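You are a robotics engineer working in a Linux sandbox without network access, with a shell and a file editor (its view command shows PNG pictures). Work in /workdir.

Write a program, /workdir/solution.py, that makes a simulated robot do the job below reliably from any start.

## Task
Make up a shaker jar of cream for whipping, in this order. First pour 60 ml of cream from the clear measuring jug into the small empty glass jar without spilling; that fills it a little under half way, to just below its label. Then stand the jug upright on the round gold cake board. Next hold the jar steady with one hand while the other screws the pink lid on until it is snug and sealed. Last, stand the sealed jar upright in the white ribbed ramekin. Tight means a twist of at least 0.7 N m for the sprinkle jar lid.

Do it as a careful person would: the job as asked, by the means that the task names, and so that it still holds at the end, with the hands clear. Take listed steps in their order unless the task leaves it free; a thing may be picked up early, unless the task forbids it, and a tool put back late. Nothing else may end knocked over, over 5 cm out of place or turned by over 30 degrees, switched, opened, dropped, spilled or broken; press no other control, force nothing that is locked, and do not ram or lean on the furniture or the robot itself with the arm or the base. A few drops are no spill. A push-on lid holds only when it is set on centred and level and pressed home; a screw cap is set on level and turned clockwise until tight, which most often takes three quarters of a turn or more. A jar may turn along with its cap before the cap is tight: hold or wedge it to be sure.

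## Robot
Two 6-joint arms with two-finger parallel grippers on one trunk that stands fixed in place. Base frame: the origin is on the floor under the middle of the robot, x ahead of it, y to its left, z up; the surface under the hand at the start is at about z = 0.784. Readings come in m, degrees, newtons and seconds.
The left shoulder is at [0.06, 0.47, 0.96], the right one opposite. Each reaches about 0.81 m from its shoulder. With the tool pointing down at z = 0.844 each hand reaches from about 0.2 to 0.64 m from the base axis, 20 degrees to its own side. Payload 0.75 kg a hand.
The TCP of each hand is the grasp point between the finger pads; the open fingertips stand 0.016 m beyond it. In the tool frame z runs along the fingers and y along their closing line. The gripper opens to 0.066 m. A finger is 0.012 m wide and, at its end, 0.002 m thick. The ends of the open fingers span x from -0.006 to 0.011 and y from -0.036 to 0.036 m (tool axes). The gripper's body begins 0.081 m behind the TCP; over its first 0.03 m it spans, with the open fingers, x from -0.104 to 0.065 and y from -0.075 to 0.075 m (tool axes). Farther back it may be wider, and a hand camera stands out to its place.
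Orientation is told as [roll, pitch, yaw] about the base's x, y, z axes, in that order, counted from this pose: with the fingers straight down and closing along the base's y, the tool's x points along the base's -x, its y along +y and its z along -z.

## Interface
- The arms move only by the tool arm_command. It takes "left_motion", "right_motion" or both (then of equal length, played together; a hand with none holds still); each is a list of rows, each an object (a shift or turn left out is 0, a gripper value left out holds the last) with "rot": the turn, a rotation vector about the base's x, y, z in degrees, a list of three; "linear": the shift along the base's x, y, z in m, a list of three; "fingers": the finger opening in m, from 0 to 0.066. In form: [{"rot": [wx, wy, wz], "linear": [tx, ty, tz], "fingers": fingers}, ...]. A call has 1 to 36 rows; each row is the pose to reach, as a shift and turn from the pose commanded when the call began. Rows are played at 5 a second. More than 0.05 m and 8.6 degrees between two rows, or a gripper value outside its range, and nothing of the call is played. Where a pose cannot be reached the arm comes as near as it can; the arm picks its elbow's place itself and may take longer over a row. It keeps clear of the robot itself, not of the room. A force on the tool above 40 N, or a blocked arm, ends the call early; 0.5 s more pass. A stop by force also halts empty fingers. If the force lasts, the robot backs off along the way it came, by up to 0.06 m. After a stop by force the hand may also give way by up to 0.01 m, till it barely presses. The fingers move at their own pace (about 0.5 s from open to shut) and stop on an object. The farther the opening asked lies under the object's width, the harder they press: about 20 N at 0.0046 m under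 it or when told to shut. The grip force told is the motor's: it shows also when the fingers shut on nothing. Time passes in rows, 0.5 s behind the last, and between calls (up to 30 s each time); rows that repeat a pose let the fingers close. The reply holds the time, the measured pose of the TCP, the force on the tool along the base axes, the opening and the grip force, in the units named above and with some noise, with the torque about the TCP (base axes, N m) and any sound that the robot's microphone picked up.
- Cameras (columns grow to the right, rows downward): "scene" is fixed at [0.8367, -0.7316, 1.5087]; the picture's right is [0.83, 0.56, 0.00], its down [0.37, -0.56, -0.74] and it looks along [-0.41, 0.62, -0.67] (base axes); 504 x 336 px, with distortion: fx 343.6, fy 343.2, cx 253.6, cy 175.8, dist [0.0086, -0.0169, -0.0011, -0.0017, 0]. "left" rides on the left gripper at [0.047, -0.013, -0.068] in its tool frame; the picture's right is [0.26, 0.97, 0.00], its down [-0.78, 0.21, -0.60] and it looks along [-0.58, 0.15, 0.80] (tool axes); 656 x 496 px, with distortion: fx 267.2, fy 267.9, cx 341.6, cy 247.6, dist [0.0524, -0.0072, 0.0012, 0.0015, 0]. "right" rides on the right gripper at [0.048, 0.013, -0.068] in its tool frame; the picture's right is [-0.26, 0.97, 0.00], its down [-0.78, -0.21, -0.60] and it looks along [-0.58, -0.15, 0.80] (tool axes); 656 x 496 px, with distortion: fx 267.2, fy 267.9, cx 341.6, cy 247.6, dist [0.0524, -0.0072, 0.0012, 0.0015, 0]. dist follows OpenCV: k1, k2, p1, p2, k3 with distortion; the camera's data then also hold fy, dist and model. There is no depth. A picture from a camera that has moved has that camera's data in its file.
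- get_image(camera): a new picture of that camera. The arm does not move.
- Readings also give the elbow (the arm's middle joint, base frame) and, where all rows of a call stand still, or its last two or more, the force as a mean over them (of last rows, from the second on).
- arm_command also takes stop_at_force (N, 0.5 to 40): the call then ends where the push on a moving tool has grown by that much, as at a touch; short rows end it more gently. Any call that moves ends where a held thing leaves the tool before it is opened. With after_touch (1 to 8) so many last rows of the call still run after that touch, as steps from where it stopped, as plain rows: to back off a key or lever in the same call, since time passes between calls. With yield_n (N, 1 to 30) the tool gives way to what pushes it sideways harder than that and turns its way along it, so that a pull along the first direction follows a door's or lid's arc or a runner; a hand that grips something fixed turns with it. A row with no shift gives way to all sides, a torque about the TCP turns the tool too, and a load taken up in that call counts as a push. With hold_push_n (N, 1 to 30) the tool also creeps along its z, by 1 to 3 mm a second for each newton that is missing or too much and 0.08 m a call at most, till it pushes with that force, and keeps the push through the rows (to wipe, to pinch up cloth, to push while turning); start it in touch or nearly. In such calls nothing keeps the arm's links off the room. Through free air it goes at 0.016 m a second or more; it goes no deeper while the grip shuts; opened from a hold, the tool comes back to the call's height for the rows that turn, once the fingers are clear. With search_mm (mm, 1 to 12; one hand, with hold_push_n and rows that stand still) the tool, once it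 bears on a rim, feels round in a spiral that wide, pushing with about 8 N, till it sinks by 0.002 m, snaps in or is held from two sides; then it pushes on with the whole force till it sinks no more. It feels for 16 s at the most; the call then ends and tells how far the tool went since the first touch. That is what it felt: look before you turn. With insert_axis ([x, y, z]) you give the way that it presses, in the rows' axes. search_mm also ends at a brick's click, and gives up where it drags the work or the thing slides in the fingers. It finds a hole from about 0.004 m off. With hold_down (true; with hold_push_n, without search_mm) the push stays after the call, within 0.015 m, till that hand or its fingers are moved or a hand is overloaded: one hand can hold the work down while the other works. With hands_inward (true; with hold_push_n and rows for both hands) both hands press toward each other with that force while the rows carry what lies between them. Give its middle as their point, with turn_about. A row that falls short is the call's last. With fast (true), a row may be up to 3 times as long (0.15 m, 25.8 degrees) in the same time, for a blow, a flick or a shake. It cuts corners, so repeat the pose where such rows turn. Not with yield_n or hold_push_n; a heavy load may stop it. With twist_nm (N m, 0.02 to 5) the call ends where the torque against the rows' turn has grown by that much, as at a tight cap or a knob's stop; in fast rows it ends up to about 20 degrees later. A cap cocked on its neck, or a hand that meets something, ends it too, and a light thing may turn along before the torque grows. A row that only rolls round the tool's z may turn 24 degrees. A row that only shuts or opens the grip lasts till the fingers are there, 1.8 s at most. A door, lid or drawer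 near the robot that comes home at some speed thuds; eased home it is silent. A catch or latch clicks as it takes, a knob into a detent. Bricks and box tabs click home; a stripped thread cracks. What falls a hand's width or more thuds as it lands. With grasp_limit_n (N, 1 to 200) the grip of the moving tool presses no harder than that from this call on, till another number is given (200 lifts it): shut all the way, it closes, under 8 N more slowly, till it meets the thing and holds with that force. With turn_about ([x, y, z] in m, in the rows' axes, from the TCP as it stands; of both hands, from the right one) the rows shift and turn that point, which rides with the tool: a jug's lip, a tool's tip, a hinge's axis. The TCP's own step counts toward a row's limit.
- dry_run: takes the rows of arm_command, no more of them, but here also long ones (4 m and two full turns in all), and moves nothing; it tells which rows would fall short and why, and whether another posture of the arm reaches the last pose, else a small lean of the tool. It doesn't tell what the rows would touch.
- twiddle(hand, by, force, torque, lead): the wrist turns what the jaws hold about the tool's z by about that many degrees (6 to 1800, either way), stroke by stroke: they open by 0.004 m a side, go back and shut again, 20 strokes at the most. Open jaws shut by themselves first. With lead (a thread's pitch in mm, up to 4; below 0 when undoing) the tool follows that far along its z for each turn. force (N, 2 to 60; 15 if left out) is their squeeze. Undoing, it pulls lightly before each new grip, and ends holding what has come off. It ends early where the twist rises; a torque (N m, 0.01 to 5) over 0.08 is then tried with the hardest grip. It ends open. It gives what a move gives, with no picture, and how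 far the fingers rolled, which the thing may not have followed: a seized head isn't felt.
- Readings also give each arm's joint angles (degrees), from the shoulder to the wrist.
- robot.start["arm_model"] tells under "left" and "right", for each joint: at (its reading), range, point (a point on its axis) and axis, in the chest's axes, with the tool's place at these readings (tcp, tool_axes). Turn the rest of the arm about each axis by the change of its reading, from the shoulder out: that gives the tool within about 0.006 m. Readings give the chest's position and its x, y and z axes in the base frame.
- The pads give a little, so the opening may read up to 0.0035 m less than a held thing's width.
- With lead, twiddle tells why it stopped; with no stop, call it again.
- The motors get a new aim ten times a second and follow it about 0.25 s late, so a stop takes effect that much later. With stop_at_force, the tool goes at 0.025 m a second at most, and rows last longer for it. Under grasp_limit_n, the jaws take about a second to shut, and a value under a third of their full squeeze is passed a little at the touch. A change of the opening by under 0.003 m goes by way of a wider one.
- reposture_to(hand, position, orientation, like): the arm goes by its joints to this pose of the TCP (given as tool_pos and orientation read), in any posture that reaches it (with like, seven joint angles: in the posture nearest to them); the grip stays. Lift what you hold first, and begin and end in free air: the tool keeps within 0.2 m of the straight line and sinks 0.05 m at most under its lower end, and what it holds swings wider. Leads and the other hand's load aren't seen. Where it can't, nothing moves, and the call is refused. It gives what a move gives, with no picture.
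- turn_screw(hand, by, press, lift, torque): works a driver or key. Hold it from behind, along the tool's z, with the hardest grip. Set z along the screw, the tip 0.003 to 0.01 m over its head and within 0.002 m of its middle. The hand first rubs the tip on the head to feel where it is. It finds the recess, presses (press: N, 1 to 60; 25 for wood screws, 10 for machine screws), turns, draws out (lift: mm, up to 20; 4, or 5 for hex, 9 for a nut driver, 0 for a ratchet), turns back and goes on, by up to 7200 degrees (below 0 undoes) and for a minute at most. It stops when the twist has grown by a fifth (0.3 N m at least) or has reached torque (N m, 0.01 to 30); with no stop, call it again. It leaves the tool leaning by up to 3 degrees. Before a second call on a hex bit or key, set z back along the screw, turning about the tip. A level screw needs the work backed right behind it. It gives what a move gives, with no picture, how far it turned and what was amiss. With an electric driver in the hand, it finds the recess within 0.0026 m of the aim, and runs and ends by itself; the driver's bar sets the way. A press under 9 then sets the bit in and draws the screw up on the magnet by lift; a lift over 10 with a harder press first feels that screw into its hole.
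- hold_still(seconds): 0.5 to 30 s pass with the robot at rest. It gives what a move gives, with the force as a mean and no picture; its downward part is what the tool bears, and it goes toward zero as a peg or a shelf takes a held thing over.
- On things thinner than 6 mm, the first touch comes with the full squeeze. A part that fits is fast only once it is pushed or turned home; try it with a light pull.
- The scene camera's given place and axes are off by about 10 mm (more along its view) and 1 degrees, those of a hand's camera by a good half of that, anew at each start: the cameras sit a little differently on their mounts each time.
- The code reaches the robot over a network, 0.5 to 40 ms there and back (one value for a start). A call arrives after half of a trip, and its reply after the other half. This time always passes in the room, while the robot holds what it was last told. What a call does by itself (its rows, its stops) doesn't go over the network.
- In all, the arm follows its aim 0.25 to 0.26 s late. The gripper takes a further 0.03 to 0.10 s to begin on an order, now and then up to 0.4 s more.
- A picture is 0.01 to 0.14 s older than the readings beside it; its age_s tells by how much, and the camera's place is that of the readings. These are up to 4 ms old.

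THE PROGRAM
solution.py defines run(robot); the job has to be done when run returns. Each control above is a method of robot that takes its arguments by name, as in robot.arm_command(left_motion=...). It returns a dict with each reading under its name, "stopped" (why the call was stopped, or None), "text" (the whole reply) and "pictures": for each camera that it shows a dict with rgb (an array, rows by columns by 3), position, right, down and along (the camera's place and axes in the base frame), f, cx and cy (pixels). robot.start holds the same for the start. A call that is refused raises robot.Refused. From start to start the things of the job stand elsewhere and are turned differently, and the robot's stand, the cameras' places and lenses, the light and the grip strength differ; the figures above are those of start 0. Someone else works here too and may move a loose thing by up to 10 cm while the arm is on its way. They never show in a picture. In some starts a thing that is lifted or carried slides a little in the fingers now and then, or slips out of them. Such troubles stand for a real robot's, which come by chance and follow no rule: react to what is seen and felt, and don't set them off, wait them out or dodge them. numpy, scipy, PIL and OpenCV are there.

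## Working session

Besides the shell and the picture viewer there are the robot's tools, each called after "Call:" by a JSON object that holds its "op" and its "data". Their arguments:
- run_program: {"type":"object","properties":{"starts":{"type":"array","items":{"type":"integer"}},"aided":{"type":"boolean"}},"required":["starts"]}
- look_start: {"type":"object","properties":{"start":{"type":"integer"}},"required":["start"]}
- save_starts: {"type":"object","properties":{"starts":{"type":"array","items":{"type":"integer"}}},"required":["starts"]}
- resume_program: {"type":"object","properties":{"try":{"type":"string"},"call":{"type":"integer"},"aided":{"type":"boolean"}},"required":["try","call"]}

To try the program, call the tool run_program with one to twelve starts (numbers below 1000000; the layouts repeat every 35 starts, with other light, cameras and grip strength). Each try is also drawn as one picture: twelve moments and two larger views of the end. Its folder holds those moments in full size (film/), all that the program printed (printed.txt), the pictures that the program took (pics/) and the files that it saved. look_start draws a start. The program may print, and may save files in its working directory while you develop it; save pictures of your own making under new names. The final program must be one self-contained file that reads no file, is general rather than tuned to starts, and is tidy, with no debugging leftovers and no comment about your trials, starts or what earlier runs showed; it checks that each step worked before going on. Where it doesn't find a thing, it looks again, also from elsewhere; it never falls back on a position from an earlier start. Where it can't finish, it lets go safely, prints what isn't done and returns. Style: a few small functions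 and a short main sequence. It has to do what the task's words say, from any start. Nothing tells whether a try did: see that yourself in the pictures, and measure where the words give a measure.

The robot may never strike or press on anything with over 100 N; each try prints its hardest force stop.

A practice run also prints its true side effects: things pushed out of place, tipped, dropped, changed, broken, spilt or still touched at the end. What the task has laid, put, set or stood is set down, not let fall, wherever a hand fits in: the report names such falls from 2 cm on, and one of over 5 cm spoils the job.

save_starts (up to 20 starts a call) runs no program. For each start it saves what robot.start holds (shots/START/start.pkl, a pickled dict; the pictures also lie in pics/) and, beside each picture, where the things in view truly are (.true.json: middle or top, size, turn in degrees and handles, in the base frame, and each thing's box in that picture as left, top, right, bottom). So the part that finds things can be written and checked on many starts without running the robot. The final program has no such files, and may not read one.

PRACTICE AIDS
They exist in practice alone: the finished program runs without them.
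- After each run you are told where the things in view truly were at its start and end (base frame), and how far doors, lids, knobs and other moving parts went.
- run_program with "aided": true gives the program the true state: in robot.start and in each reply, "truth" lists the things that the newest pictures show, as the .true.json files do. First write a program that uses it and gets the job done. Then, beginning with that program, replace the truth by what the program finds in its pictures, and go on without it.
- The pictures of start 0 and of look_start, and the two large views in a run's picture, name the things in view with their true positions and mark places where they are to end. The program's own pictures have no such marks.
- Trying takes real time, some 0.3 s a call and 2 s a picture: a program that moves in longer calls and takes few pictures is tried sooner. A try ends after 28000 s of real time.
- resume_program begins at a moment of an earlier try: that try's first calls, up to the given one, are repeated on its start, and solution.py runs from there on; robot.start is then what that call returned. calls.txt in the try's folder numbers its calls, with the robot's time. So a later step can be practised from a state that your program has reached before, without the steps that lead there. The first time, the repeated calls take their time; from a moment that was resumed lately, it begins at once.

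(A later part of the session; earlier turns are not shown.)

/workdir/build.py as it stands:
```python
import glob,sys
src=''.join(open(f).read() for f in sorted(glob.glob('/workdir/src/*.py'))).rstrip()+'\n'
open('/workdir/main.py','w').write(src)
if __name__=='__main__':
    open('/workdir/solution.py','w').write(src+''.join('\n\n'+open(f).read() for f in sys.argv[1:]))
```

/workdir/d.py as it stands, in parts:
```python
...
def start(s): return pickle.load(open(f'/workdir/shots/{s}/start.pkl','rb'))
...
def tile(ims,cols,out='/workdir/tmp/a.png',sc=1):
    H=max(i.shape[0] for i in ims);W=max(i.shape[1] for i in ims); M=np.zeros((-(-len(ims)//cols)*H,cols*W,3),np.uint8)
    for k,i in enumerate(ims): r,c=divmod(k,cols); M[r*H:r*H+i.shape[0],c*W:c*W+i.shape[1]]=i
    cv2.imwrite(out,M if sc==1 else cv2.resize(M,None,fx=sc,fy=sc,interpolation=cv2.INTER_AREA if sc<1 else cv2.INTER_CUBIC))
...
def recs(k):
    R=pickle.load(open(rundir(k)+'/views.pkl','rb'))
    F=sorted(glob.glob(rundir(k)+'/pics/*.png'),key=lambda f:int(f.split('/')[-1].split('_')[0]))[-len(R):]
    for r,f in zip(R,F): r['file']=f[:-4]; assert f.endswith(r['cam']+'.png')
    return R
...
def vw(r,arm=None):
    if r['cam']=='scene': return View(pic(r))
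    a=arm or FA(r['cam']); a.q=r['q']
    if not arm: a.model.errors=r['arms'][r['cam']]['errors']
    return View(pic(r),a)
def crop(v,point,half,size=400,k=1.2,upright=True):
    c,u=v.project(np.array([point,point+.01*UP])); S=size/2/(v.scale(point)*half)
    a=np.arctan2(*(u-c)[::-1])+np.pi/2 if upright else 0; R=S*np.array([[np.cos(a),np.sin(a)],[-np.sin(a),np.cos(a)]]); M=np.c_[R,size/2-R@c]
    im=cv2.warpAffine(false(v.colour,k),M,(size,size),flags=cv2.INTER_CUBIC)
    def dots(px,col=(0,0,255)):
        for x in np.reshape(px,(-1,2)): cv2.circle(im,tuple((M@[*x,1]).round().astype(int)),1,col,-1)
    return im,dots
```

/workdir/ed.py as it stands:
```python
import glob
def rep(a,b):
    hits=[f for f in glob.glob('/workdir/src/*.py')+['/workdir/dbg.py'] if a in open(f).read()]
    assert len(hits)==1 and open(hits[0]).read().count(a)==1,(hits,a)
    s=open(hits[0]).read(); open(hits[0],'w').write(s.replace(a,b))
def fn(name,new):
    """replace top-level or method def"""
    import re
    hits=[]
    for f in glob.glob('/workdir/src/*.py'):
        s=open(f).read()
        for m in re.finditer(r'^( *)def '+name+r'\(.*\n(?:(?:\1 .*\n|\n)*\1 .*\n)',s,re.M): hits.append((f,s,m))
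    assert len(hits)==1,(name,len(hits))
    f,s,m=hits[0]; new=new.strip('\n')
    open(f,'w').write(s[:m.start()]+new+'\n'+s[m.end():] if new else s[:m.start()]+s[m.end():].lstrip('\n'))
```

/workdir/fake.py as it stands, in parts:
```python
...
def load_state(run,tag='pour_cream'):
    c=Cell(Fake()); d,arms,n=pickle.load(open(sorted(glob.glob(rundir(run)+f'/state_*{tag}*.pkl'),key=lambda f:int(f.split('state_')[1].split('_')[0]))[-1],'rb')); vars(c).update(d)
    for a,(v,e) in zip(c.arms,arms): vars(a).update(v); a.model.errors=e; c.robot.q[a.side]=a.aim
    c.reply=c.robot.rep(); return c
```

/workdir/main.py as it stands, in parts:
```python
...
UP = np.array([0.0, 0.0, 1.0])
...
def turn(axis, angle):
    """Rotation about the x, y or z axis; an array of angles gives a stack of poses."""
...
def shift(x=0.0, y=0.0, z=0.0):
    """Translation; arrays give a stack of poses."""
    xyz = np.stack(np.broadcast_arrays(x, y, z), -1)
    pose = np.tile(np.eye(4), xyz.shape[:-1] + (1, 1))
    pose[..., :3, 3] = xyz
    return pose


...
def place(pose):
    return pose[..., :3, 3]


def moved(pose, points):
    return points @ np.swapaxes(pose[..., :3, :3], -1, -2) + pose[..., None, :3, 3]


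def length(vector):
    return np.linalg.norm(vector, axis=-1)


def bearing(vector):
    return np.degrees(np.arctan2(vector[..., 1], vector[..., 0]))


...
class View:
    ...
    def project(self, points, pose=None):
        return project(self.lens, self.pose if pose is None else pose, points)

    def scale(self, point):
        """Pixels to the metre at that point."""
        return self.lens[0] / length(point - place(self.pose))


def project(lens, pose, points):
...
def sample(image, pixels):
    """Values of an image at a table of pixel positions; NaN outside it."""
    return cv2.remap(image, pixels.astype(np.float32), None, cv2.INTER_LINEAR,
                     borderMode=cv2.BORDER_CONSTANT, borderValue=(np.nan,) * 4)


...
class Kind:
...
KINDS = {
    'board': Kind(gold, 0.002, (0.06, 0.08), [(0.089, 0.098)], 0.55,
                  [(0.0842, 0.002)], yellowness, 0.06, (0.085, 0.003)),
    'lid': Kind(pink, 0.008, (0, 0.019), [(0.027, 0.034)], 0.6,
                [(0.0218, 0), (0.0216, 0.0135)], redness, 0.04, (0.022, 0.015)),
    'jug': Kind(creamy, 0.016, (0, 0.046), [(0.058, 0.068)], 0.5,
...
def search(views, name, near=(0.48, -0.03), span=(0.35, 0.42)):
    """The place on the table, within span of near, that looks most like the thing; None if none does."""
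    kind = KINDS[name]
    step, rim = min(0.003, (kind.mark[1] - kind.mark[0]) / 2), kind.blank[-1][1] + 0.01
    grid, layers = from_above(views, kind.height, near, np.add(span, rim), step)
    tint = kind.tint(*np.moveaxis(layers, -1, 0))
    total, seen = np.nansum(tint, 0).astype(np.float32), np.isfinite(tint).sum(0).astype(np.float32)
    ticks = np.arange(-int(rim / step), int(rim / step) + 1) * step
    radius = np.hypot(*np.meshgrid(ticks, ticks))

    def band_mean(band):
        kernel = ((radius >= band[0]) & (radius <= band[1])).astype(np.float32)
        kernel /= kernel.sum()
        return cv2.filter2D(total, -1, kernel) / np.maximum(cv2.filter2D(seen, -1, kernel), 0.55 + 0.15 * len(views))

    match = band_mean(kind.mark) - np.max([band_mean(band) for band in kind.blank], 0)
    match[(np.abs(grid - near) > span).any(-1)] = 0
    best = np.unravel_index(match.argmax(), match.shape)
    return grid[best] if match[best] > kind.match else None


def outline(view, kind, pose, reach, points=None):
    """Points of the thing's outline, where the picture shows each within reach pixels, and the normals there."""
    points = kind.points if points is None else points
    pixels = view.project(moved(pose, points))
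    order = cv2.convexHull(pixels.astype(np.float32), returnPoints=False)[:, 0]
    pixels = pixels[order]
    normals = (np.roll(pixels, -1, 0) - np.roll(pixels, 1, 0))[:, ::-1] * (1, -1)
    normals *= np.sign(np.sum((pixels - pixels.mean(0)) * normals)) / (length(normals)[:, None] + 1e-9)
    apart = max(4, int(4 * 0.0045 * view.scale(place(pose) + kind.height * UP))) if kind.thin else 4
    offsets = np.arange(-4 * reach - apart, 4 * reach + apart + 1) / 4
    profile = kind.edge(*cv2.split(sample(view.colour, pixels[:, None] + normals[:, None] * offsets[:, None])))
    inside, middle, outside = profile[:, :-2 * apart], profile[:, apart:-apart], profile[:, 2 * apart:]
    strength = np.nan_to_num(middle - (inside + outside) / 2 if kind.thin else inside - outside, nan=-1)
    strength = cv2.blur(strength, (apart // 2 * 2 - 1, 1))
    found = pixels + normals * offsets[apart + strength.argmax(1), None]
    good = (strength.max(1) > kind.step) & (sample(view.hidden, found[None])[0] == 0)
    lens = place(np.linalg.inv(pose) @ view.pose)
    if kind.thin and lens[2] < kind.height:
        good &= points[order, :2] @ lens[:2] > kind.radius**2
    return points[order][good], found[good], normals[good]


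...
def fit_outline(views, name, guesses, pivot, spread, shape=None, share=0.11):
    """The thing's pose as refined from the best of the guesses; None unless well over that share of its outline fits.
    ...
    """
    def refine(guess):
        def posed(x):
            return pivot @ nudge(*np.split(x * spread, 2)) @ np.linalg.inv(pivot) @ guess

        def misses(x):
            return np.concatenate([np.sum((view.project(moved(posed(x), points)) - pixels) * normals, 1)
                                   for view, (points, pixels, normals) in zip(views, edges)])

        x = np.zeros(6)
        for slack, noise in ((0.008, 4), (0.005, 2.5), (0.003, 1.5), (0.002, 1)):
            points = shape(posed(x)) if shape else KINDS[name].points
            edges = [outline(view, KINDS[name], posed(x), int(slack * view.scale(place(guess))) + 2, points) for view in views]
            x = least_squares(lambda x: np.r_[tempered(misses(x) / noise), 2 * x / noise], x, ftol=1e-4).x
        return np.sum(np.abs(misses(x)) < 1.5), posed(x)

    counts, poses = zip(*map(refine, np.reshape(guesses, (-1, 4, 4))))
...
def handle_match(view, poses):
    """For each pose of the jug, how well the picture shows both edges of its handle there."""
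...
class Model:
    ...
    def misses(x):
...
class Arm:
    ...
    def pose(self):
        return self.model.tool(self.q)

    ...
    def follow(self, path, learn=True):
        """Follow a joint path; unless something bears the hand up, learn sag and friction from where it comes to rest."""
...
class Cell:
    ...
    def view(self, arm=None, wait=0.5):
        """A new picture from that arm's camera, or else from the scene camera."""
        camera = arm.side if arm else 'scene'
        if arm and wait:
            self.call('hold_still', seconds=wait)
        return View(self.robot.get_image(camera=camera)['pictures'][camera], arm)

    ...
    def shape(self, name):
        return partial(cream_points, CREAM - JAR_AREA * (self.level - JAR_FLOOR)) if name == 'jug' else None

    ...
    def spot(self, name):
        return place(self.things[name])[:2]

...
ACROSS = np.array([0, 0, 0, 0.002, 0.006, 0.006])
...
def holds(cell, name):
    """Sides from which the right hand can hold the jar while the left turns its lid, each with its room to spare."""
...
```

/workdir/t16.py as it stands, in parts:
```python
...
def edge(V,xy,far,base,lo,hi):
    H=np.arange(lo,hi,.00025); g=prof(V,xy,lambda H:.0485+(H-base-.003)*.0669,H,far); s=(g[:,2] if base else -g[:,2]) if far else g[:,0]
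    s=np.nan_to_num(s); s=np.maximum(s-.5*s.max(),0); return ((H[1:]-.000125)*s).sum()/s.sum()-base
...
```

View /workdir/tmp/a.png

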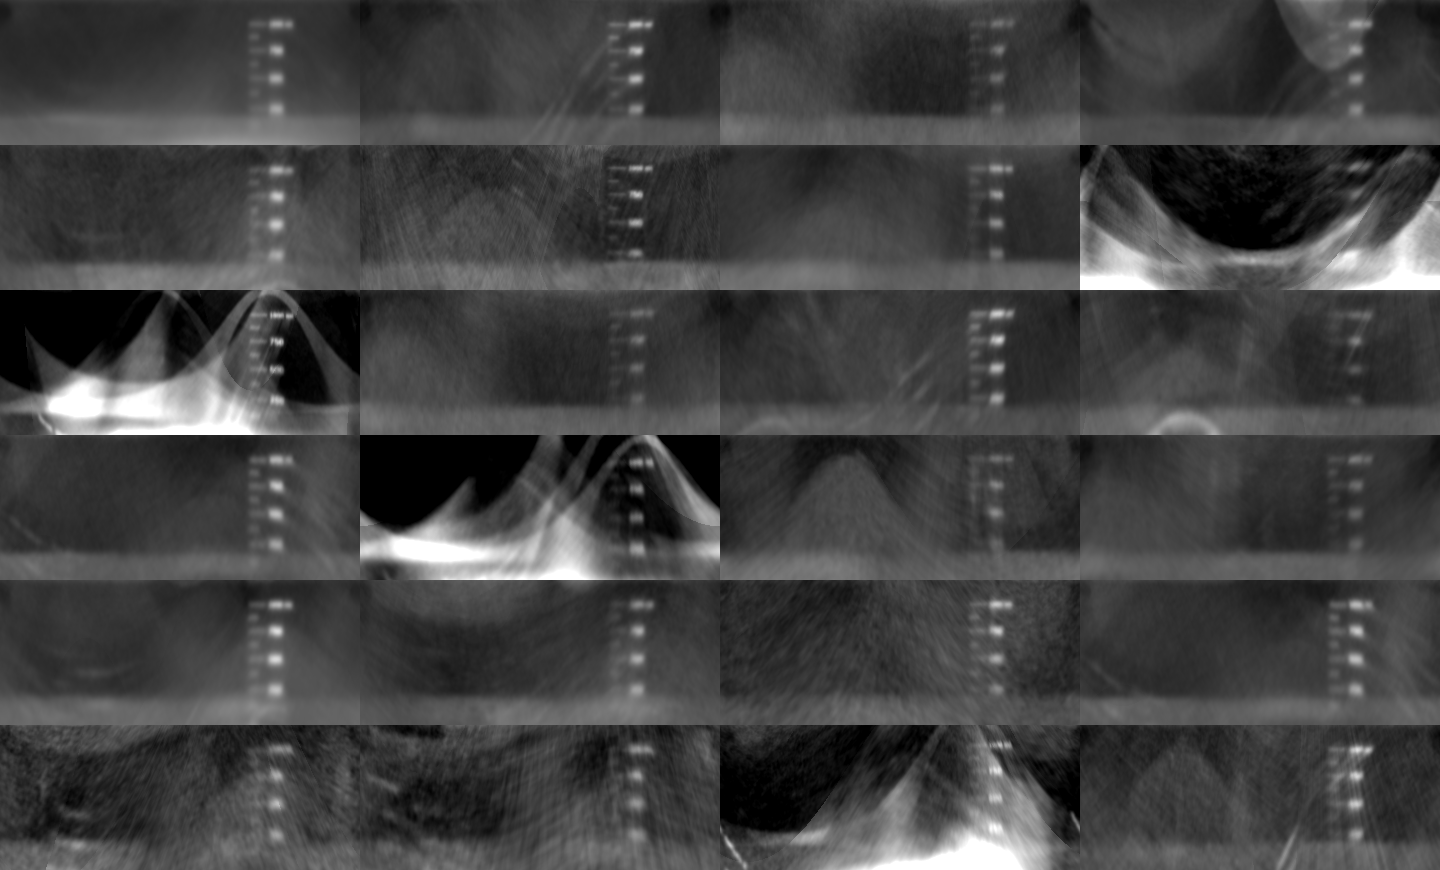

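```bash
cd /workdir && cat > t44.py <<'E'
from d import *
W=np.nanmean(np.load('tmp/wall.npy'),0)[...,1]
col=W[:,270:283].mean(1); print([(145-i) for i in range(5,120) if col[i]==col[i-5:i+6].max() and col[i]-col[i-5]>.01]); 
for h in (121,95,66,36): r=W[145-h]-(W[145-h-7]+W[145-h+7])/2; print(h,(r[244:300:2]*1000).round().astype(int))
NUM=np.array([[place(turn('z',a)@shift(.0505+.066*h,0,h)) for a in np.arange(270,283,2.)] for h in (.036,.0665,.095,.121)]).reshape(-1,3)
def scale_match(view,poses):
    on,above,below=(sample(view.colour[...,1].copy(),view.project(moved(poses,NUM+rise*np.array([.007,-.066,1])))) for rise in (0,.008,-.008))
    return np.clip(np.nan_to_num(on-np.maximum(above,below)),-.02,.06).mean(1)/.06, np.clip(np.nan_to_num(on-(above+below)/2),-.03,.06).mean(1)/.06
O=[]
for k,c,p,yaw in pickle.load(open('tmp/jugs.pkl','rb')):
    poses=p@turn('z',yaw+np.arange(-180,180,.5))
    O.append((k,np.array([[handle_match(v,poses),*scale_match(v,poses)] for v in map(vw,c)])))
pickle.dump(O,open('tmp/jm.pkl','wb'))
E
python t44.py 2>&1 | grep -v -i warn
cat > t45.py <<'E'
import pickle,numpy as np
O=pickle.load(open('tmp/jm.pkl','rb')); A=np.arange(-180,180,.5); rng=np.random.default_rng(0)
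for w in [(1,0,0),(0,1,0),(0,0,1),(1,1,0),(1,2,0),(1,0,2),(1,0,4)]:
  for mode in('all','six','three'):
    E=[];M=[];rng=np.random.default_rng(0)
    for k,S in O:
        s=np.einsum('vka,k->va',S,w)
        subs=[np.arange(len(s))] if mode=='all' else [rng.permutation(len(s))[:6 if mode=='six' else 3] for _ in range(10)]
        for i in subs:
            t=s[i].mean(0); E.append(A[t.argmax()]); M.append(t[abs(A)<4].max()-t[abs(A)>10].max())
    E=np.array(E);M=np.array(M); g=abs(E)<5
    print(w,mode,'bad',(~g).sum(),'/',len(E),'mean %.2f sd %.2f max %.1f'%(E[g].mean(),E[g].std(),abs(E[g]).max()),'margin',np.percentile(M,[0,3,10,50]).round(2))
E
python t45.py
```

```text
[121, 95, 67]
121 [ 0  1  3  7  8  8  8  9  9  9  8  7 10 17 22 25 26 27 25 20 16 19 21 19 12  4  1  0]
95 [ 0  0  2  4  5  5  6  6  7  7  6  5  7 14 20 24 26 27 25 17  7  1  0 -1 -1  0 -1 -1]
66 [ 0  0  1  3  3  4  4  4  5  5  5  5  8 15 19 20 21 20 18 12  5  2  0 -1 -1 -1  0  0]
36 [-3 -2 -1  0  1  1  1  2  2  2  2  3  4  9 12 13 14 14 13  8  3  0 -2 -2 -2 -2 -2 -2]
(1, 0, 0) all bad 5 / 68 mean 0.29 sd 0.95 max 3.0 margin [-0.15 -0.06  0.04  0.38]
(1, 0, 0) six bad 68 / 680 mean 0.29 sd 0.99 max 4.0 margin [-0.15 -0.07  0.03  0.37]
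(1, 0, 0) three bad 106 / 680 mean 0.20 sd 1.14 max 4.5 margin [-0.3  -0.15 -0.06  0.32]
(0, 1, 0) all bad 3 / 68 mean -0.06 sd 1.23 max 4.5 margin [-0.08 -0.07  0.05  0.16]
(0, 1, 0) six bad 30 / 680 mean -0.05 sd 1.28 max 4.5 margin [-0.08 -0.07  0.05  0.16]
(0, 1, 0) three bad 81 / 680 mean -0.08 sd 1.32 max 4.5 margin [-0.17 -0.08  0.    0.13]
(0, 0, 1) all bad 3 / 68 mean -0.11 sd 1.14 max 4.5 margin [-0.08 -0.05  0.07  0.17]
(0, 0, 1) six bad 30 / 680 mean -0.09 sd 1.17 max 4.5 margin [-0.08 -0.05  0.07  0.17]
(0, 0, 1) three bad 68 / 680 mean -0.12 sd 1.30 max 4.5 margin [-0.21 -0.07  0.01  0.14]
(1, 1, 0) all bad 0 / 68 mean 0.15 sd 1.19 max 4.0 margin [0.06 0.14 0.21 0.58]
(1, 1, 0) six bad 4 / 680 mean 0.15 sd 1.21 max 4.0 margin [-0.01  0.07  0.17  0.53]
(1, 1, 0) three bad 25 / 680 mean 0.04 sd 1.31 max 4.5 margin [-0.24 -0.01  0.1   0.52]
(1, 2, 0) all bad 0 / 68 mean 0.11 sd 1.08 max 3.5 margin [0.   0.25 0.31 0.75]
(1, 2, 0) six bad 2 / 680 mean 0.10 sd 1.10 max 3.5 margin [0.   0.05 0.31 0.69]
(1, 2, 0) three bad 26 / 680 mean 0.04 sd 1.22 max 4.5 margin [-0.34 -0.02  0.19  0.66]
(1, 0, 2) all bad 0 / 68 mean 0.09 sd 1.07 max 3.5 margin [0.02 0.26 0.32 0.75]
(1, 0, 2) six bad 1 / 680 mean 0.08 sd 1.09 max 3.5 margin [0.   0.09 0.3  0.7 ]
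(1, 0, 2) three bad 23 / 680 mean 0.04 sd 1.17 max 4.5 margin [-0.41 -0.01  0.22  0.67]
(1, 0, 4) all bad 1 / 68 mean 0.07 sd 1.00 max 3.5 margin [-0.13  0.2   0.56  1.  ]
(1, 0, 4) six bad 11 / 680 mean 0.05 sd 1.01 max 3.5 margin [-0.13  0.09  0.48  0.98]
(1, 0, 4) three bad 22 / 680 mean 0.05 sd 1.16 max 4.5 margin [-0.79 -0.01  0.28  0.96]
```

```bash
cd /workdir && cat >> t45.py <<'E'
print()
for j,(k,S) in enumerate(O):
    T=S.mean(0); t=T[0]+2*T[2]; m=t[abs(A)<4].max()-t[abs(A)>10].max()
    if m<.33 or abs(A[t.argmax()])>2 or abs(A[T[2].argmax()])>4: print(j,k,len(S),[(A[x.argmax()],round(x.max(),2),round(x[360],2)) for x in (T[0],T[2],t)],round(m,2))
E
python t45.py | sed -n '/^$/,$p' | sed 's/np.float[0-9]*//g'
```

```text
18 019_start34 6 [((0.5), (0.25), (0.25)), ((-4.5), (0.2), (0.16)), ((0.0), (0.57), (0.57))] 0.38
26 026_start0 6 [((2.5), (0.49), (0.26)), ((1.5), (0.2), (0.19)), ((2.5), (0.88), (0.64))] 0.7
40 030_start12 22 [((0.0), (0.17), (0.17)), ((-1.0), (0.14), (0.14)), ((0.0), (0.45), (0.45))] 0.3
44 030_start13 6 [((0.5), (0.29), (0.29)), ((2.0), (0.06), (0.06)), ((0.5), (0.41), (0.41))] 0.28
50 030_start19 6 [((1.5), (0.19), (0.12)), ((-169.0), (0.07), (-0.04)), ((2.0), (0.15), (0.05))] 0.02
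57 030_start4 6 [((-69.0), (0.1), (-0.03)), ((0.5), (0.3), (0.3)), ((-1.0), (0.59), (0.57))] 0.32
59 030_start4 6 [((97.0), (0.08), (-0.05)), ((-1.0), (0.28), (0.28)), ((-2.0), (0.55), (0.51))] 0.3
60 030_start4 6 [((-122.0), (0.09), (0.0)), ((0.0), (0.3), (0.3)), ((-2.0), (0.63), (0.61))] 0.3
63 030_start4 6 [((3.0), (0.21), (0.02)), ((175.5), (0.08), (-0.04)), ((3.5), (0.21), (-0.06))] 0.06
67 030_start7 6 [((2.0), (0.41), (0.15)), ((-157.0), (0.08), (0.02)), ((2.0), (0.46), (0.19))] 0.25
```

```bash
cd /workdir && grep -E "STOCK|PLAN|TROUBLE" runs/030_start12/o.txt | cut -c1-210 | head -9; echo; grep -B2 -E "TROUBLE" runs/030_start25/o.txt runs/030_start18/o.txt runs/030_start7/o.txt -h | grep -B2 "not where"| cut -c1-170; grep -E "FIT jar" runs/030_start25/o.txt | cut -c11-36 | tr -s ' ' | tr '\n' ' ' | cut -c1-2000
```

```text
   STOCK ~board(578.0,-332.7,0.0 y0.0 t0.0) ~ramekin(561.7,28.5,23.0 y0.0 t0.0) ~jug(290.0,-298.5,72.5 y-126.0 t0.0) ~jar(450.3,-152.0,46.5 y0.0 t0.0) ~lid(402.7,-22.1,7.5 y0.0 t0.0) 
   PLAN jug right +1 ['HANDLE_TOP1'] [ 298.7 -286.6]->[ 298.7 -286.6] turn 104 h18 r20
   PLAN jug right +1 ['HANDLE_TOP1'] [ 298.7 -286.6]->[ 298.7 -286.6] turn 104 h18 r20
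   STOCK ~board(578.1,-332.9,0.0 y0.0 t0.0) ~ramekin(561.9,28.6,23.0 y0.0 t0.0) ~jug(312.5,-294.1,72.5 y-22.5 t0.0) ~jar(450.3,-152.1,46.5 y0.0 t0.0) ~lid(402.8,-22.4,7.5 y0.0 t0.0) 
   PLAN lid left +1 ['LID1'] [402.8 -22.4]->[390.  20.] turn -4 h18 r20
   PLAN lid left +1 ['LID1'] [402.8 -22.4]->[390.  20.] turn -4 h18 r20
   STOCK ~board(578.1,-332.8,0.0 y0.0 t0.0) ~ramekin(561.9,28.3,23.0 y0.0 t0.0) ~jug(312.6,-294.0,72.5 y-22.5 t0.0) ~jar(450.4,-152.0,46.5 y0.0 t0.0) ~lid(391.3,16.8,7.5 y0.0 t0.0) 
   PLAN jar right +1 ['JAR0'] [ 450.4 -152. ]->[300. -10.] turn 17 h18 r20
TROUBLE the jar is not where it was @ pour_cream>arrange>make_room>transfer>pick_up>grasp>come_down>confirm

258 None l pour_cream>fill>far_wall>view    
   FIT jar [19] [-0.2 -0.2  0.4] NONE
TROUBLE the jar is not where it was @ pour_cream>fill>far_wall>confirm
--
310 None l pour_cream>fill>far_wall>view    
   FIT jar [19] [-0.  -0.7  0.5] NONE
TROUBLE the jar is not where it was @ pour_cream>fill>far_wall>confirm
--
359 None l pour_cream>come_down>view    
   FIT jar [6] [-0.   0.   0.7] NONE
TROUBLE the jar is not where it was @ pour_cream>come_down>confirm
--
416 None l pour_cream>fill>far_wall>view    
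   FIT jar [19] [ 0.  -0.6  0.5] NONE
TROUBLE the jar is not where it was @ pour_cream>fill>far_wall>confirm
--
466 None l pour_cream>come_down>view    
   FIT jar [19] [-0.1 -0.3  0.6] NONE
TROUBLE the jar is not where it was @ pour_cream>come_down>confirm
--
327 None l pour_cream>come_down>view    
   FIT jar [16] [-0.4 -0.8  0.7] NONE
TROUBLE the jar is not where it was @ pour_cream>come_down>confirm
--
174 None l pour_cream>come_down>view    
   FIT jar [12] [-1.6 -0.5  1.8] NONE
TROUBLE the jar is not where it was @ pour_cream>come_down>confirm
 [1713] [ 0.4 -0. 0. ] ~  [438] [ 0.4 -0. 0. ] ~j  [453] [0.1 0.3 0. ] ~jar(  [90] [ 0. 0.1 -0.1] ~ja  [90] [-0.1 0. -0. ] ~ja  [90] [-0.2 -0. 0.2] ~ja  [80] [-0.6 0.1 0.2] ~ja  [77] [-0.7 0. 0.1] ~ja  [66] [-1.3 0.3 0.4] ~ja  [39] [-1.1 -0.2 0.4] ~ja  [50] [-0.3 -0.2 0.5] ~ja  [25] [-0.3 -0.4 -0.1] ~ja  [23] [-0.2 -0.2 0.4] ~ja  [25] [-0.1 -0.1 0.4] ~ja  [27] [-0.2 -0.2 0.5] ~ja  [25] [-0.2 -0.3 0.5] ~ja  [19] [-0.2 -0.2 0.4] NON  [510] [0.1 0.2 0. ] ~jar(  [90] [-0. 0.1 0.4] ~ja  [90] [ 0.1 -0.2 0.1] ~ja  [90] [-0. -0.2 0.2] ~ja  [81] [-0.5 -0.1 -0.1] ~ja  [75] [-0.7 0.1 0.4] ~ja  [61] [-0.7 -0. 0.4] ~ja  [44] [-0.9 0.1 0.5] ~ja  [31] [-0.1 -1.1 0.3] ~ja  [23] [-0.1 -0.5 0.8] ~ja  [19] [-0. -0.7 0.5] NON  [459] [0.3 0.1 0. ] ~jar(  [90] [ 0.2 -0. 0.1] ~ja  [90] [ 0.3 -0.1 0.1] ~ja  [90] [-0. 0.1 0. ] ~ja  [84] [-0.6 0.3 -0. ] ~ja  [78] [-0.8 0.2 -0.1] ~ja  [62] [-0.7 0.1 0.3] ~ja  [45] [-0.7 -0.1 -0.5] ~ja  [6] [-0. 0. 0.7] NONE  [522] [0.2 0.2 0. ] ~jar(  [90] [-0.1 -0.1 0.2] ~ja  [90] [-0.1 -0.1 0.1] ~ja  [90] [ 0.1 -0.1 0. ] ~ja  [78] [-0.8 0.2 0. ] ~ja  [77] [-0.9 0.2 0.1] ~ja  [68] [-0.6 0.1 0.1] ~ja  [40] [-1.2 0.4 0.3] ~ja  [29] [-0.2 -0.6 0.3] ~ja  [26] [ 0.1 -0.7 0.5] ~ja  [24] [-0. -0.6 0.6] ~ja  [22] [ 0.1 -0.4 0.5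] ~ja  [19] [ 0. -0.6 0.5] NON  [540] [0.1 0.1 0. ] ~jar(  [90] [-0.2 0.2 0.2] ~ja  [90] [-0.1 0.2 -0. ] ~ja  [90] [0.1 0.2 0.2] ~jar(3  [83] [-0.5 0.1 0.1] ~ja  [78] [-0.7 0. -0. ] ~ja  [59] [-0.7 0.2 0.3] ~ja  [39] [-1.1 0.1 0.4] ~ja  [22] [-0.1 -0.2 0.3] ~ja  [19] [-0.1 -0.3 0.6] NON  [511] [0.3 0.3 0. ] ~jar(  [90] [ 0. -0.1 0. ] ~ja  [90] [ 0.4 0. -0.1] ~ja  [90] [-0.1 0.1 -0.1] ~ja  [78] [-0.9 0.2 0.4] ~ja  [75] [-0.8 0.2 0.2] ~ja  [68] [-1. 0.1 0.3] ~ja  [46] [-0.7 0. 0.3] ~ja  [70] [-0.4 1.4 0.7] ~ja  [33] [-0.2 -0.3 0.9] ~ja  [26] [-0.1 -0.3 0.9] ~ja  [34] [-0.1 -0.5 0.9] ~ja  [30] [-0.2 -0.2 0.8] ~ja  [25] [ 0.1 -0.4 0.9] ~ja  [24] [ 0.3 -0.8 1. ] ~ja  [25] [-0.1 -0.2 0.9] ~ja  [28] [-0.2 -0.2 0.9] ~ja  [27] [-0.3 0. 0.9] ~ja  [26] [
```

```bash
cd /workdir && cat > t46.py <<'E'
from d import *
ims=[]
for k,ns in (('030_start25',(245,258,310,357,359,466)),('030_start18',(325,327,370)),('030_start7',(172,174,215))):
    R=recs(k)
    for n in ns:
        r=min(R,key=lambda r:abs(r['n']-n)); v=vw(r); p=r['things']['jar']
        im,dots=crop(v,place(p)+.07*UP,.045,400); pts,f,nn=outline(v,KINDS['jar'],p,5); dots(f)
        cv2.putText(im,f"{r['n']} z{place(v.pose)[2]*1000-784:.0f} n{len(f)}",(4,16),0,.55,(255,0,0),2); ims.append(im)
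tile(ims,4)
E
python t46.py
```

```text
(no output)
```

View /workdir/tmp/a.png

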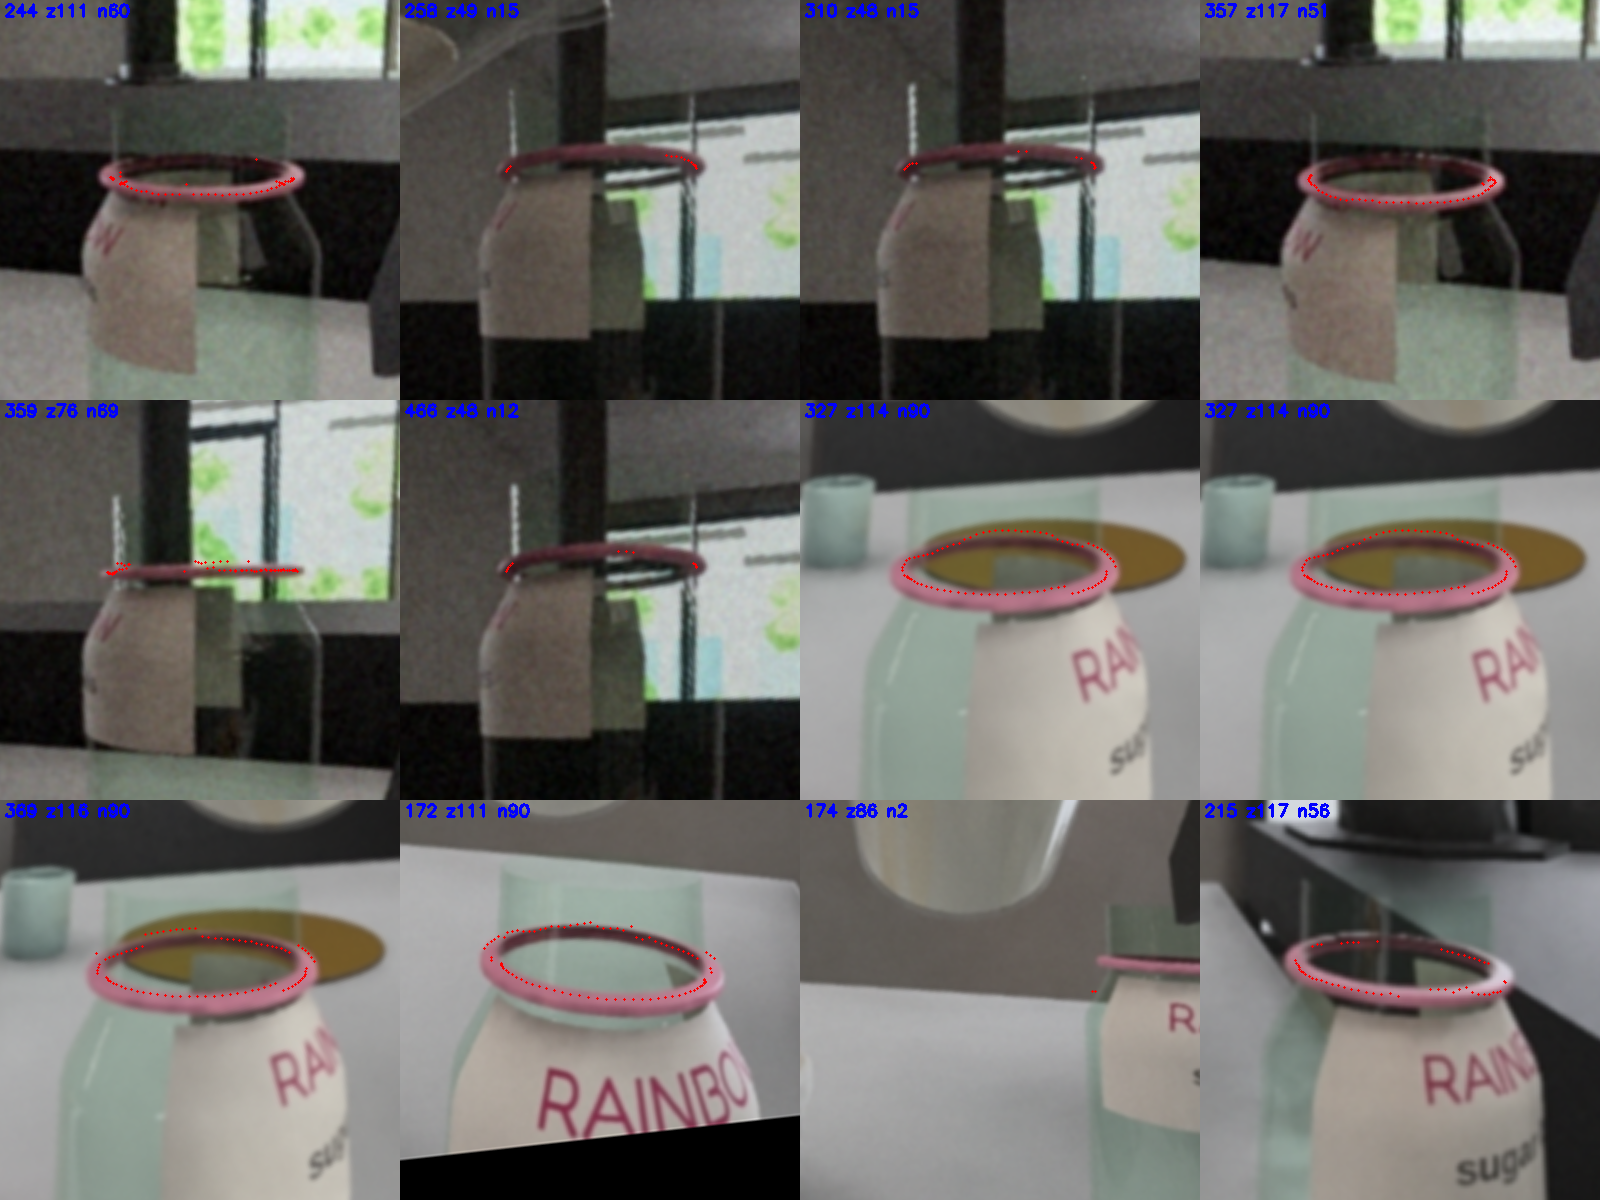

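```bash
cd /workdir && cat > t47.py <<'E'
from d import *
rng=np.random.default_rng(0)
for run in sorted(glob.glob('runs/030_*')+glob.glob('runs/026_*')):
    R=[r for r in recs(run[5:]) if r['tag'].startswith('pour_cream>') and ('far_wall' in r['tag'] or r['tag'].startswith('pour_cream>come_down'))]
    C=[];F=[];O=[]
    for r in R[::1 if len(R)<40 else 2]:
        v=vw(r)
        def f(known):
            sight = place(known) + .0755 * UP - place(v.pose)
            axes = turn('z', bearing(sight)) @ turn('y', np.degrees(np.arcsin(-sight[2] / length(sight))))
            fit_outline([v], 'jar', known, axes, ACROSS); return fit_outline.last[0][0],fit_outline.last[1]*1000
        c,o=f(r['things']['jar']); C.append(c)
        if 'far_wall' in r['tag']: O.append(o)
        a=rng.uniform(0,6.3); c,o=f(shift(.03*np.cos(a),.03*np.sin(a))@r['things']['jar']); F.append(c*(length(o)<7))
    if C: print(run[5:],len(C),'true',sorted(C)[:5],'displaced',sorted(map(int,F))[-4:],'offset',np.mean(O,0).round(1),np.std(O,0).round(2))
E
python t47.py
cat > e1.py <<'E'
from ed import *
rep("""    order = cv2.convexHull(pixels.astype(np.float32), returnPoints=False)[:, 0]
    pixels = pixels[order]
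""","""    if not kind.thin:
        order = cv2.convexHull(pixels.astype(np.float32), returnPoints=False)[:, 0]
        points, pixels = points[order], pixels[order]
""")
rep("""    good = (strength.max(1) > kind.step) & (sample(view.hidden, found[None])[0] == 0)
    lens = place(np.linalg.inv(pose) @ view.pose)
    if kind.thin and lens[2] < kind.height:
        good &= points[order, :2] @ lens[:2] > kind.radius**2
    return points[order][good], found[good], normals[good]
""","""    good = (strength.max(1) > kind.step) & (kind.thin | (sample(view.hidden, found[None])[0] == 0))
    lens = place(np.linalg.inv(pose) @ view.pose)
    if kind.thin and lens[2] < kind.height + 0.02:
        good &= points[:, :2] @ lens[:2] > kind.radius**2
    return points[good], found[good], normals[good]
""")
rep("return self.lens[0] / length(point - place(self.pose))","""ray = point - place(self.pose)
        return self.lens[0] / max(ray @ self.pose[:3, 2], 0.6 * length(ray))""")
rep("""        return np.sum(np.abs(misses(x)) < 1.5), posed(x)
""","""        near = np.repeat([max(1.5, 0.0012 * scale) for scale in scales], [len(edge[0]) for edge in edges])
        return np.sum(np.abs(misses(x)) < near), posed(x)
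""")
rep("""        x = np.zeros(6)
        for slack""","""        x, scales = np.zeros(6), [view.scale(place(guess @ shift(z=kind.height))) for view in views]
        for slack""")
rep("""            points = shape(posed(x)) if shape else KINDS[name].points
            edges = [outline(view, KINDS[name], posed(x), int(slack * view.scale(place(guess))) + 2, points) for view in views]
""","""            points = shape(posed(x)) if shape else kind.points
            edges = [outline(view, kind, posed(x), int(slack * scale) + 2, points) for view, scale in zip(views, scales)]
""")
rep("""    def refine(guess):
""","""    kind = KINDS[name]

    def refine(guess):
""")
E
cp -r src tmp/src_030; python e1.py; python t47.py
```

```text
026_start0 24 true [39, 39, 39, 39, 39] displaced [0, 0, 0, 24] offset [-0.2 -0.4  2. ] [0.04 0.08 0.04]
026_start11 23 true [40, 40, 40, 40, 40] displaced [28, 28, 28, 28] offset [0.5 0.4 2.2] [0.06 0.04 0.04]
026_start22 25 true [0, 35, 35, 35, 36] displaced [9, 11, 16, 19] offset [-0.8  0.7  1.1] [0.18 0.16 0.25]
026_start30 1 true [0] displaced [0] offset [ 0. -0.  0.] [0. 0. 0.]
026_start8 27 true [39, 39, 39, 39, 39] displaced [0, 0, 4, 39] offset [ 0.4 -0.   0.6] [0.09 0.05 0.07]
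030_start13 33 true [40, 40, 40, 40, 40] displaced [28, 30, 41, 46] offset [0.6 0.2 0.5] [0.18 0.08 0.15]
030_start18 28 true [16, 27, 38, 38, 38] displaced [3, 10, 11, 11] offset [-0.3  0.2  0.8] [0.08 0.11 0.11]
030_start19 26 true [27, 28, 31, 31, 31] displaced [24, 25, 35, 38] offset [ 0.1 -0.3  0.1] [0.13 0.06 0.13]
030_start25 34 true [6, 19, 22, 22, 23] displaced [13, 44, 55, 74] offset [-0.1 -0.3  0.7] [0.14 0.15 0.18]
030_start30 28 true [25, 38, 39, 39, 39] displaced [0, 4, 7, 21] offset [0.3 0.2 0.3] [0.06 0.05 0.06]
030_start4 25 true [38, 38, 38, 38, 38] displaced [17, 18, 19, 20] offset [-0.4  0.4  1.8] [0.11 0.1  0.05]
030_start7 30 true [12, 32, 34, 35, 35] displaced [0, 4, 6, 7] offset [ 0.6 -0.3  0.7] [0.1  0.06 0.05]
026_start0 24 true [39, 39, 39, 39, 39] displaced [0, 0, 0, 25] offset [-0.2 -0.4  2. ] [0.05 0.09 0.03]
026_start11 23 true [40, 40, 40, 40, 40] displaced [28, 28, 28, 28] offset [0.5 0.4 2.2] [0.06 0.03 0.04]
026_start22 25 true [0, 39, 39, 39, 39] displaced [5, 6, 11, 14] offset [-0.8  0.6  1.1] [0.18 0.15 0.25]
026_start30 1 true [0] displaced [0] offset [ 0. -0.  0.] [0. 0. 0.]
026_start8 27 true [39, 39, 39, 39, 39] displaced [0, 0, 6, 39] offset [ 0.4 -0.   0.6] [0.09 0.05 0.07]
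030_start13 33 true [40, 40, 40, 40, 40] displaced [31, 32, 40, 41] offset [0.6 0.2 0.5] [0.18 0.08 0.15]
030_start18 28 true [38, 38, 38, 38, 38] displaced [8, 11, 12, 23] offset [-0.3  0.2  0.8] [0.08 0.11 0.11]
030_start19 26 true [34, 34, 34, 36, 36] displaced [25, 27, 38, 39] offset [ 0.1 -0.3 -0. ] [0.16 0.07 0.15]
030_start25 34 true [35, 38, 39, 39, 39] displaced [24, 25, 40, 40] offset [-0.2 -0.2  0.7] [0.1  0.13 0.17]
030_start30 28 true [32, 38, 39, 39, 39] displaced [3, 4, 6, 21] offset [0.2 0.1 0.3] [0.06 0.05 0.06]
030_start4 25 true [38, 38, 38, 38, 38] displaced [19, 21, 21, 40] offset [-0.4  0.4  1.8] [0.1  0.1  0.05]
030_start7 30 true [3, 39, 40, 40, 40] displaced [9, 9, 11, 17] offset [ 0.7 -0.4  0.7] [0.08 0.05 0.05]
```

```bash
cd /workdir && sed -n '783,790p' runs/030_start18/o.txt | cut -c1-420; python - <<'E'
from d import *
F=pickle.load(open('runs/030_start18/follow.pkl','rb'))
for f in F:
    if 640<=f['n']<=652 or 556<=f['n']<=559: print(f['n'],f['side'],f['tag'][-30:],f['path'][-1].round(1),f['q'].round(1))
c=load_state('030_start18','screw_lid'); print(c.left.barred,c.spot('shaker')); print([round(r*1000,1) for s,r in holds(c,'shaker')]); c.left.barred=[]; print([round(r*1000,1) for s,r in holds(c,'shaker')])
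print(start(0)['arm_model']['left']['joints'][3] if 'joints' in start(0)['arm_model']['left'] else '')
E
cat runs/030_*/o.txt | grep -A1 -E "(come_down|grasp|transfer|check|pour_cream)>view" | grep FIT | grep -v NONE | python -c "
import sys,re,collections,numpy as np
D=collections.defaultdict(list)
for l in sys.stdin:
    m=re.match(r' +FIT (\w+) \[(\d+)\] \[(.*?)\]',l)
    if m: D[m[1]].append((int(m[2]),np.linalg.norm([float(x) for x in m[3].split()])))
for k,v in D.items(): v=np.array(v); print(k,len(v),np.sort(v[:,0])[:6],np.sort(v[:,1])[-6:].round(1))
"
```

```text
645 887.4 l clear_hands>let_go>set_fingers rows 2 p [365.3 -20.9 117.3] q6 -122 gap 66.1 0N tz 0.01    
646 889.3 l clear_hands>let_go rows 7 p [368.6 -23.1 179.1] q6 -123 gap 66.1 0N tz 0.02    
647 890.2 l clear_hands>park>travel>swing rows 8 p [368.8 -22.8 224.1] q6 -124 gap 66.1 0N tz -0.09    left hand out of reach, approached as far as the arm can: row 2 (row 2: the arm is stretched; short by 0.01 m and 1.0 degrees)
TROUBLE out of reach @ clear_hands>park>travel>swing
648 892.0 l clear_hands>park>travel>swing rows 6 p [368.5 -16.  275.8] q6 -124 gap 66.1 0N tz -0.02    
649 894.2 l clear_hands>park>travel>jump rows 0 p [361.8 458.1 404.9] q6 -0 gap 66.1 0N tz 0.04  lid(364,-14,90 y-155 t1)  
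650 895.4 r clear_hands>let_go>set_fingers rows 2 p [360.8 -22.6  55.8] q6 -13 gap 65.7 0N tz -0.05  jar(363,-13,46 y-27 t0) lid(363,-13,89 y-155 t0)  
651 897.7 r clear_hands>let_go rows 9 p [315.5 -69.   72. ] q6 -11 gap 65.7 0N tz 0.14    
557 left clear_hands>let_go [ -60.2   51.5   28.4    7.4   97.8 -129.6] [ -60.3   52.1   24.     8.1   99.8 -131.5]
558 left clear_hands>park>travel>swing [ -60.3   44.1   24.     8.1   99.8 -131.5] [ -60.6   46.7   13.8    9.2  104.3 -133.1]
640 left crew_lid>tighten>regrip>settle [ -60.5   52.7   39.9    6.7   86.8 -120.4] [ -60.3   51.9   38.9    7.2   87.2 -122.2]
641 left crew_lid>tighten>regrip>settle [ -60.5   52.7   39.9    6.7   86.8 -120.4] [ -60.3   51.8   39.     7.2   87.1 -122.2]
642 left crew_lid>tighten>regrip>settle [ -60.5   52.7   39.9    6.7   86.8 -120.4] [ -60.4   51.9   38.8    7.2   87.4 -122.2]
643 left crew_lid>tighten>regrip>settle [ -60.5   52.7   39.9    6.7   86.8 -120.4] [ -60.4   51.9   38.4    7.1   87.6 -122.1]
646 left clear_hands>let_go [ -60.5   53.8   25.9    7.2   98.1 -122.1] [ -60.4   55.3   19.8    7.6  100.6 -123.4]
648 left clear_hands>park>travel>swing [ -60.5   49.3   14.     8.   103.3 -124.2] [ -60.2   49.6   12.2    8.1  104.  -124.1]
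651 right clear_hands>let_go [ 65.9  32.2 131.9  24.  -63.4 -10.8] [ 65.9  31.9 131.7  24.5 -63.2 -11. ]
652 right clear_hands>park>travel>swing [ 65.9   7.8 131.7  24.5 -63.2 -11. ] [ 65.8   7.3 131.7  24.7 -63.1 -10.9]
jug 133 [49. 53. 53. 54. 55. 55.] [2.3 2.3 2.4 2.4 2.4 2.5]
lid 70 [62. 69. 69. 71. 73. 75.] [2.1 2.1 2.1 2.9 3.  3. ]
jar 175 [22. 23. 25. 25. 26. 27.] [1.6 1.9 2.  2.2 2.4 2.5]
board 7 [37. 75. 81. 90. 90. 90.] [0.6 0.8 0.9 1.  1.1 1.5]
shaker 84 [63. 67. 69. 69. 69. 72.] [2.3 2.4 2.6 2.6 3.1 3.1]
ramekin 6 [78. 80. 85. 87. 89. 90.] [0.5 0.6 0.9 1.1 1.4 2. ]Traceback (most recent call last):
  File "<stdin>", line 5, in <module>
NameError: name 'load_state' is not defined
```

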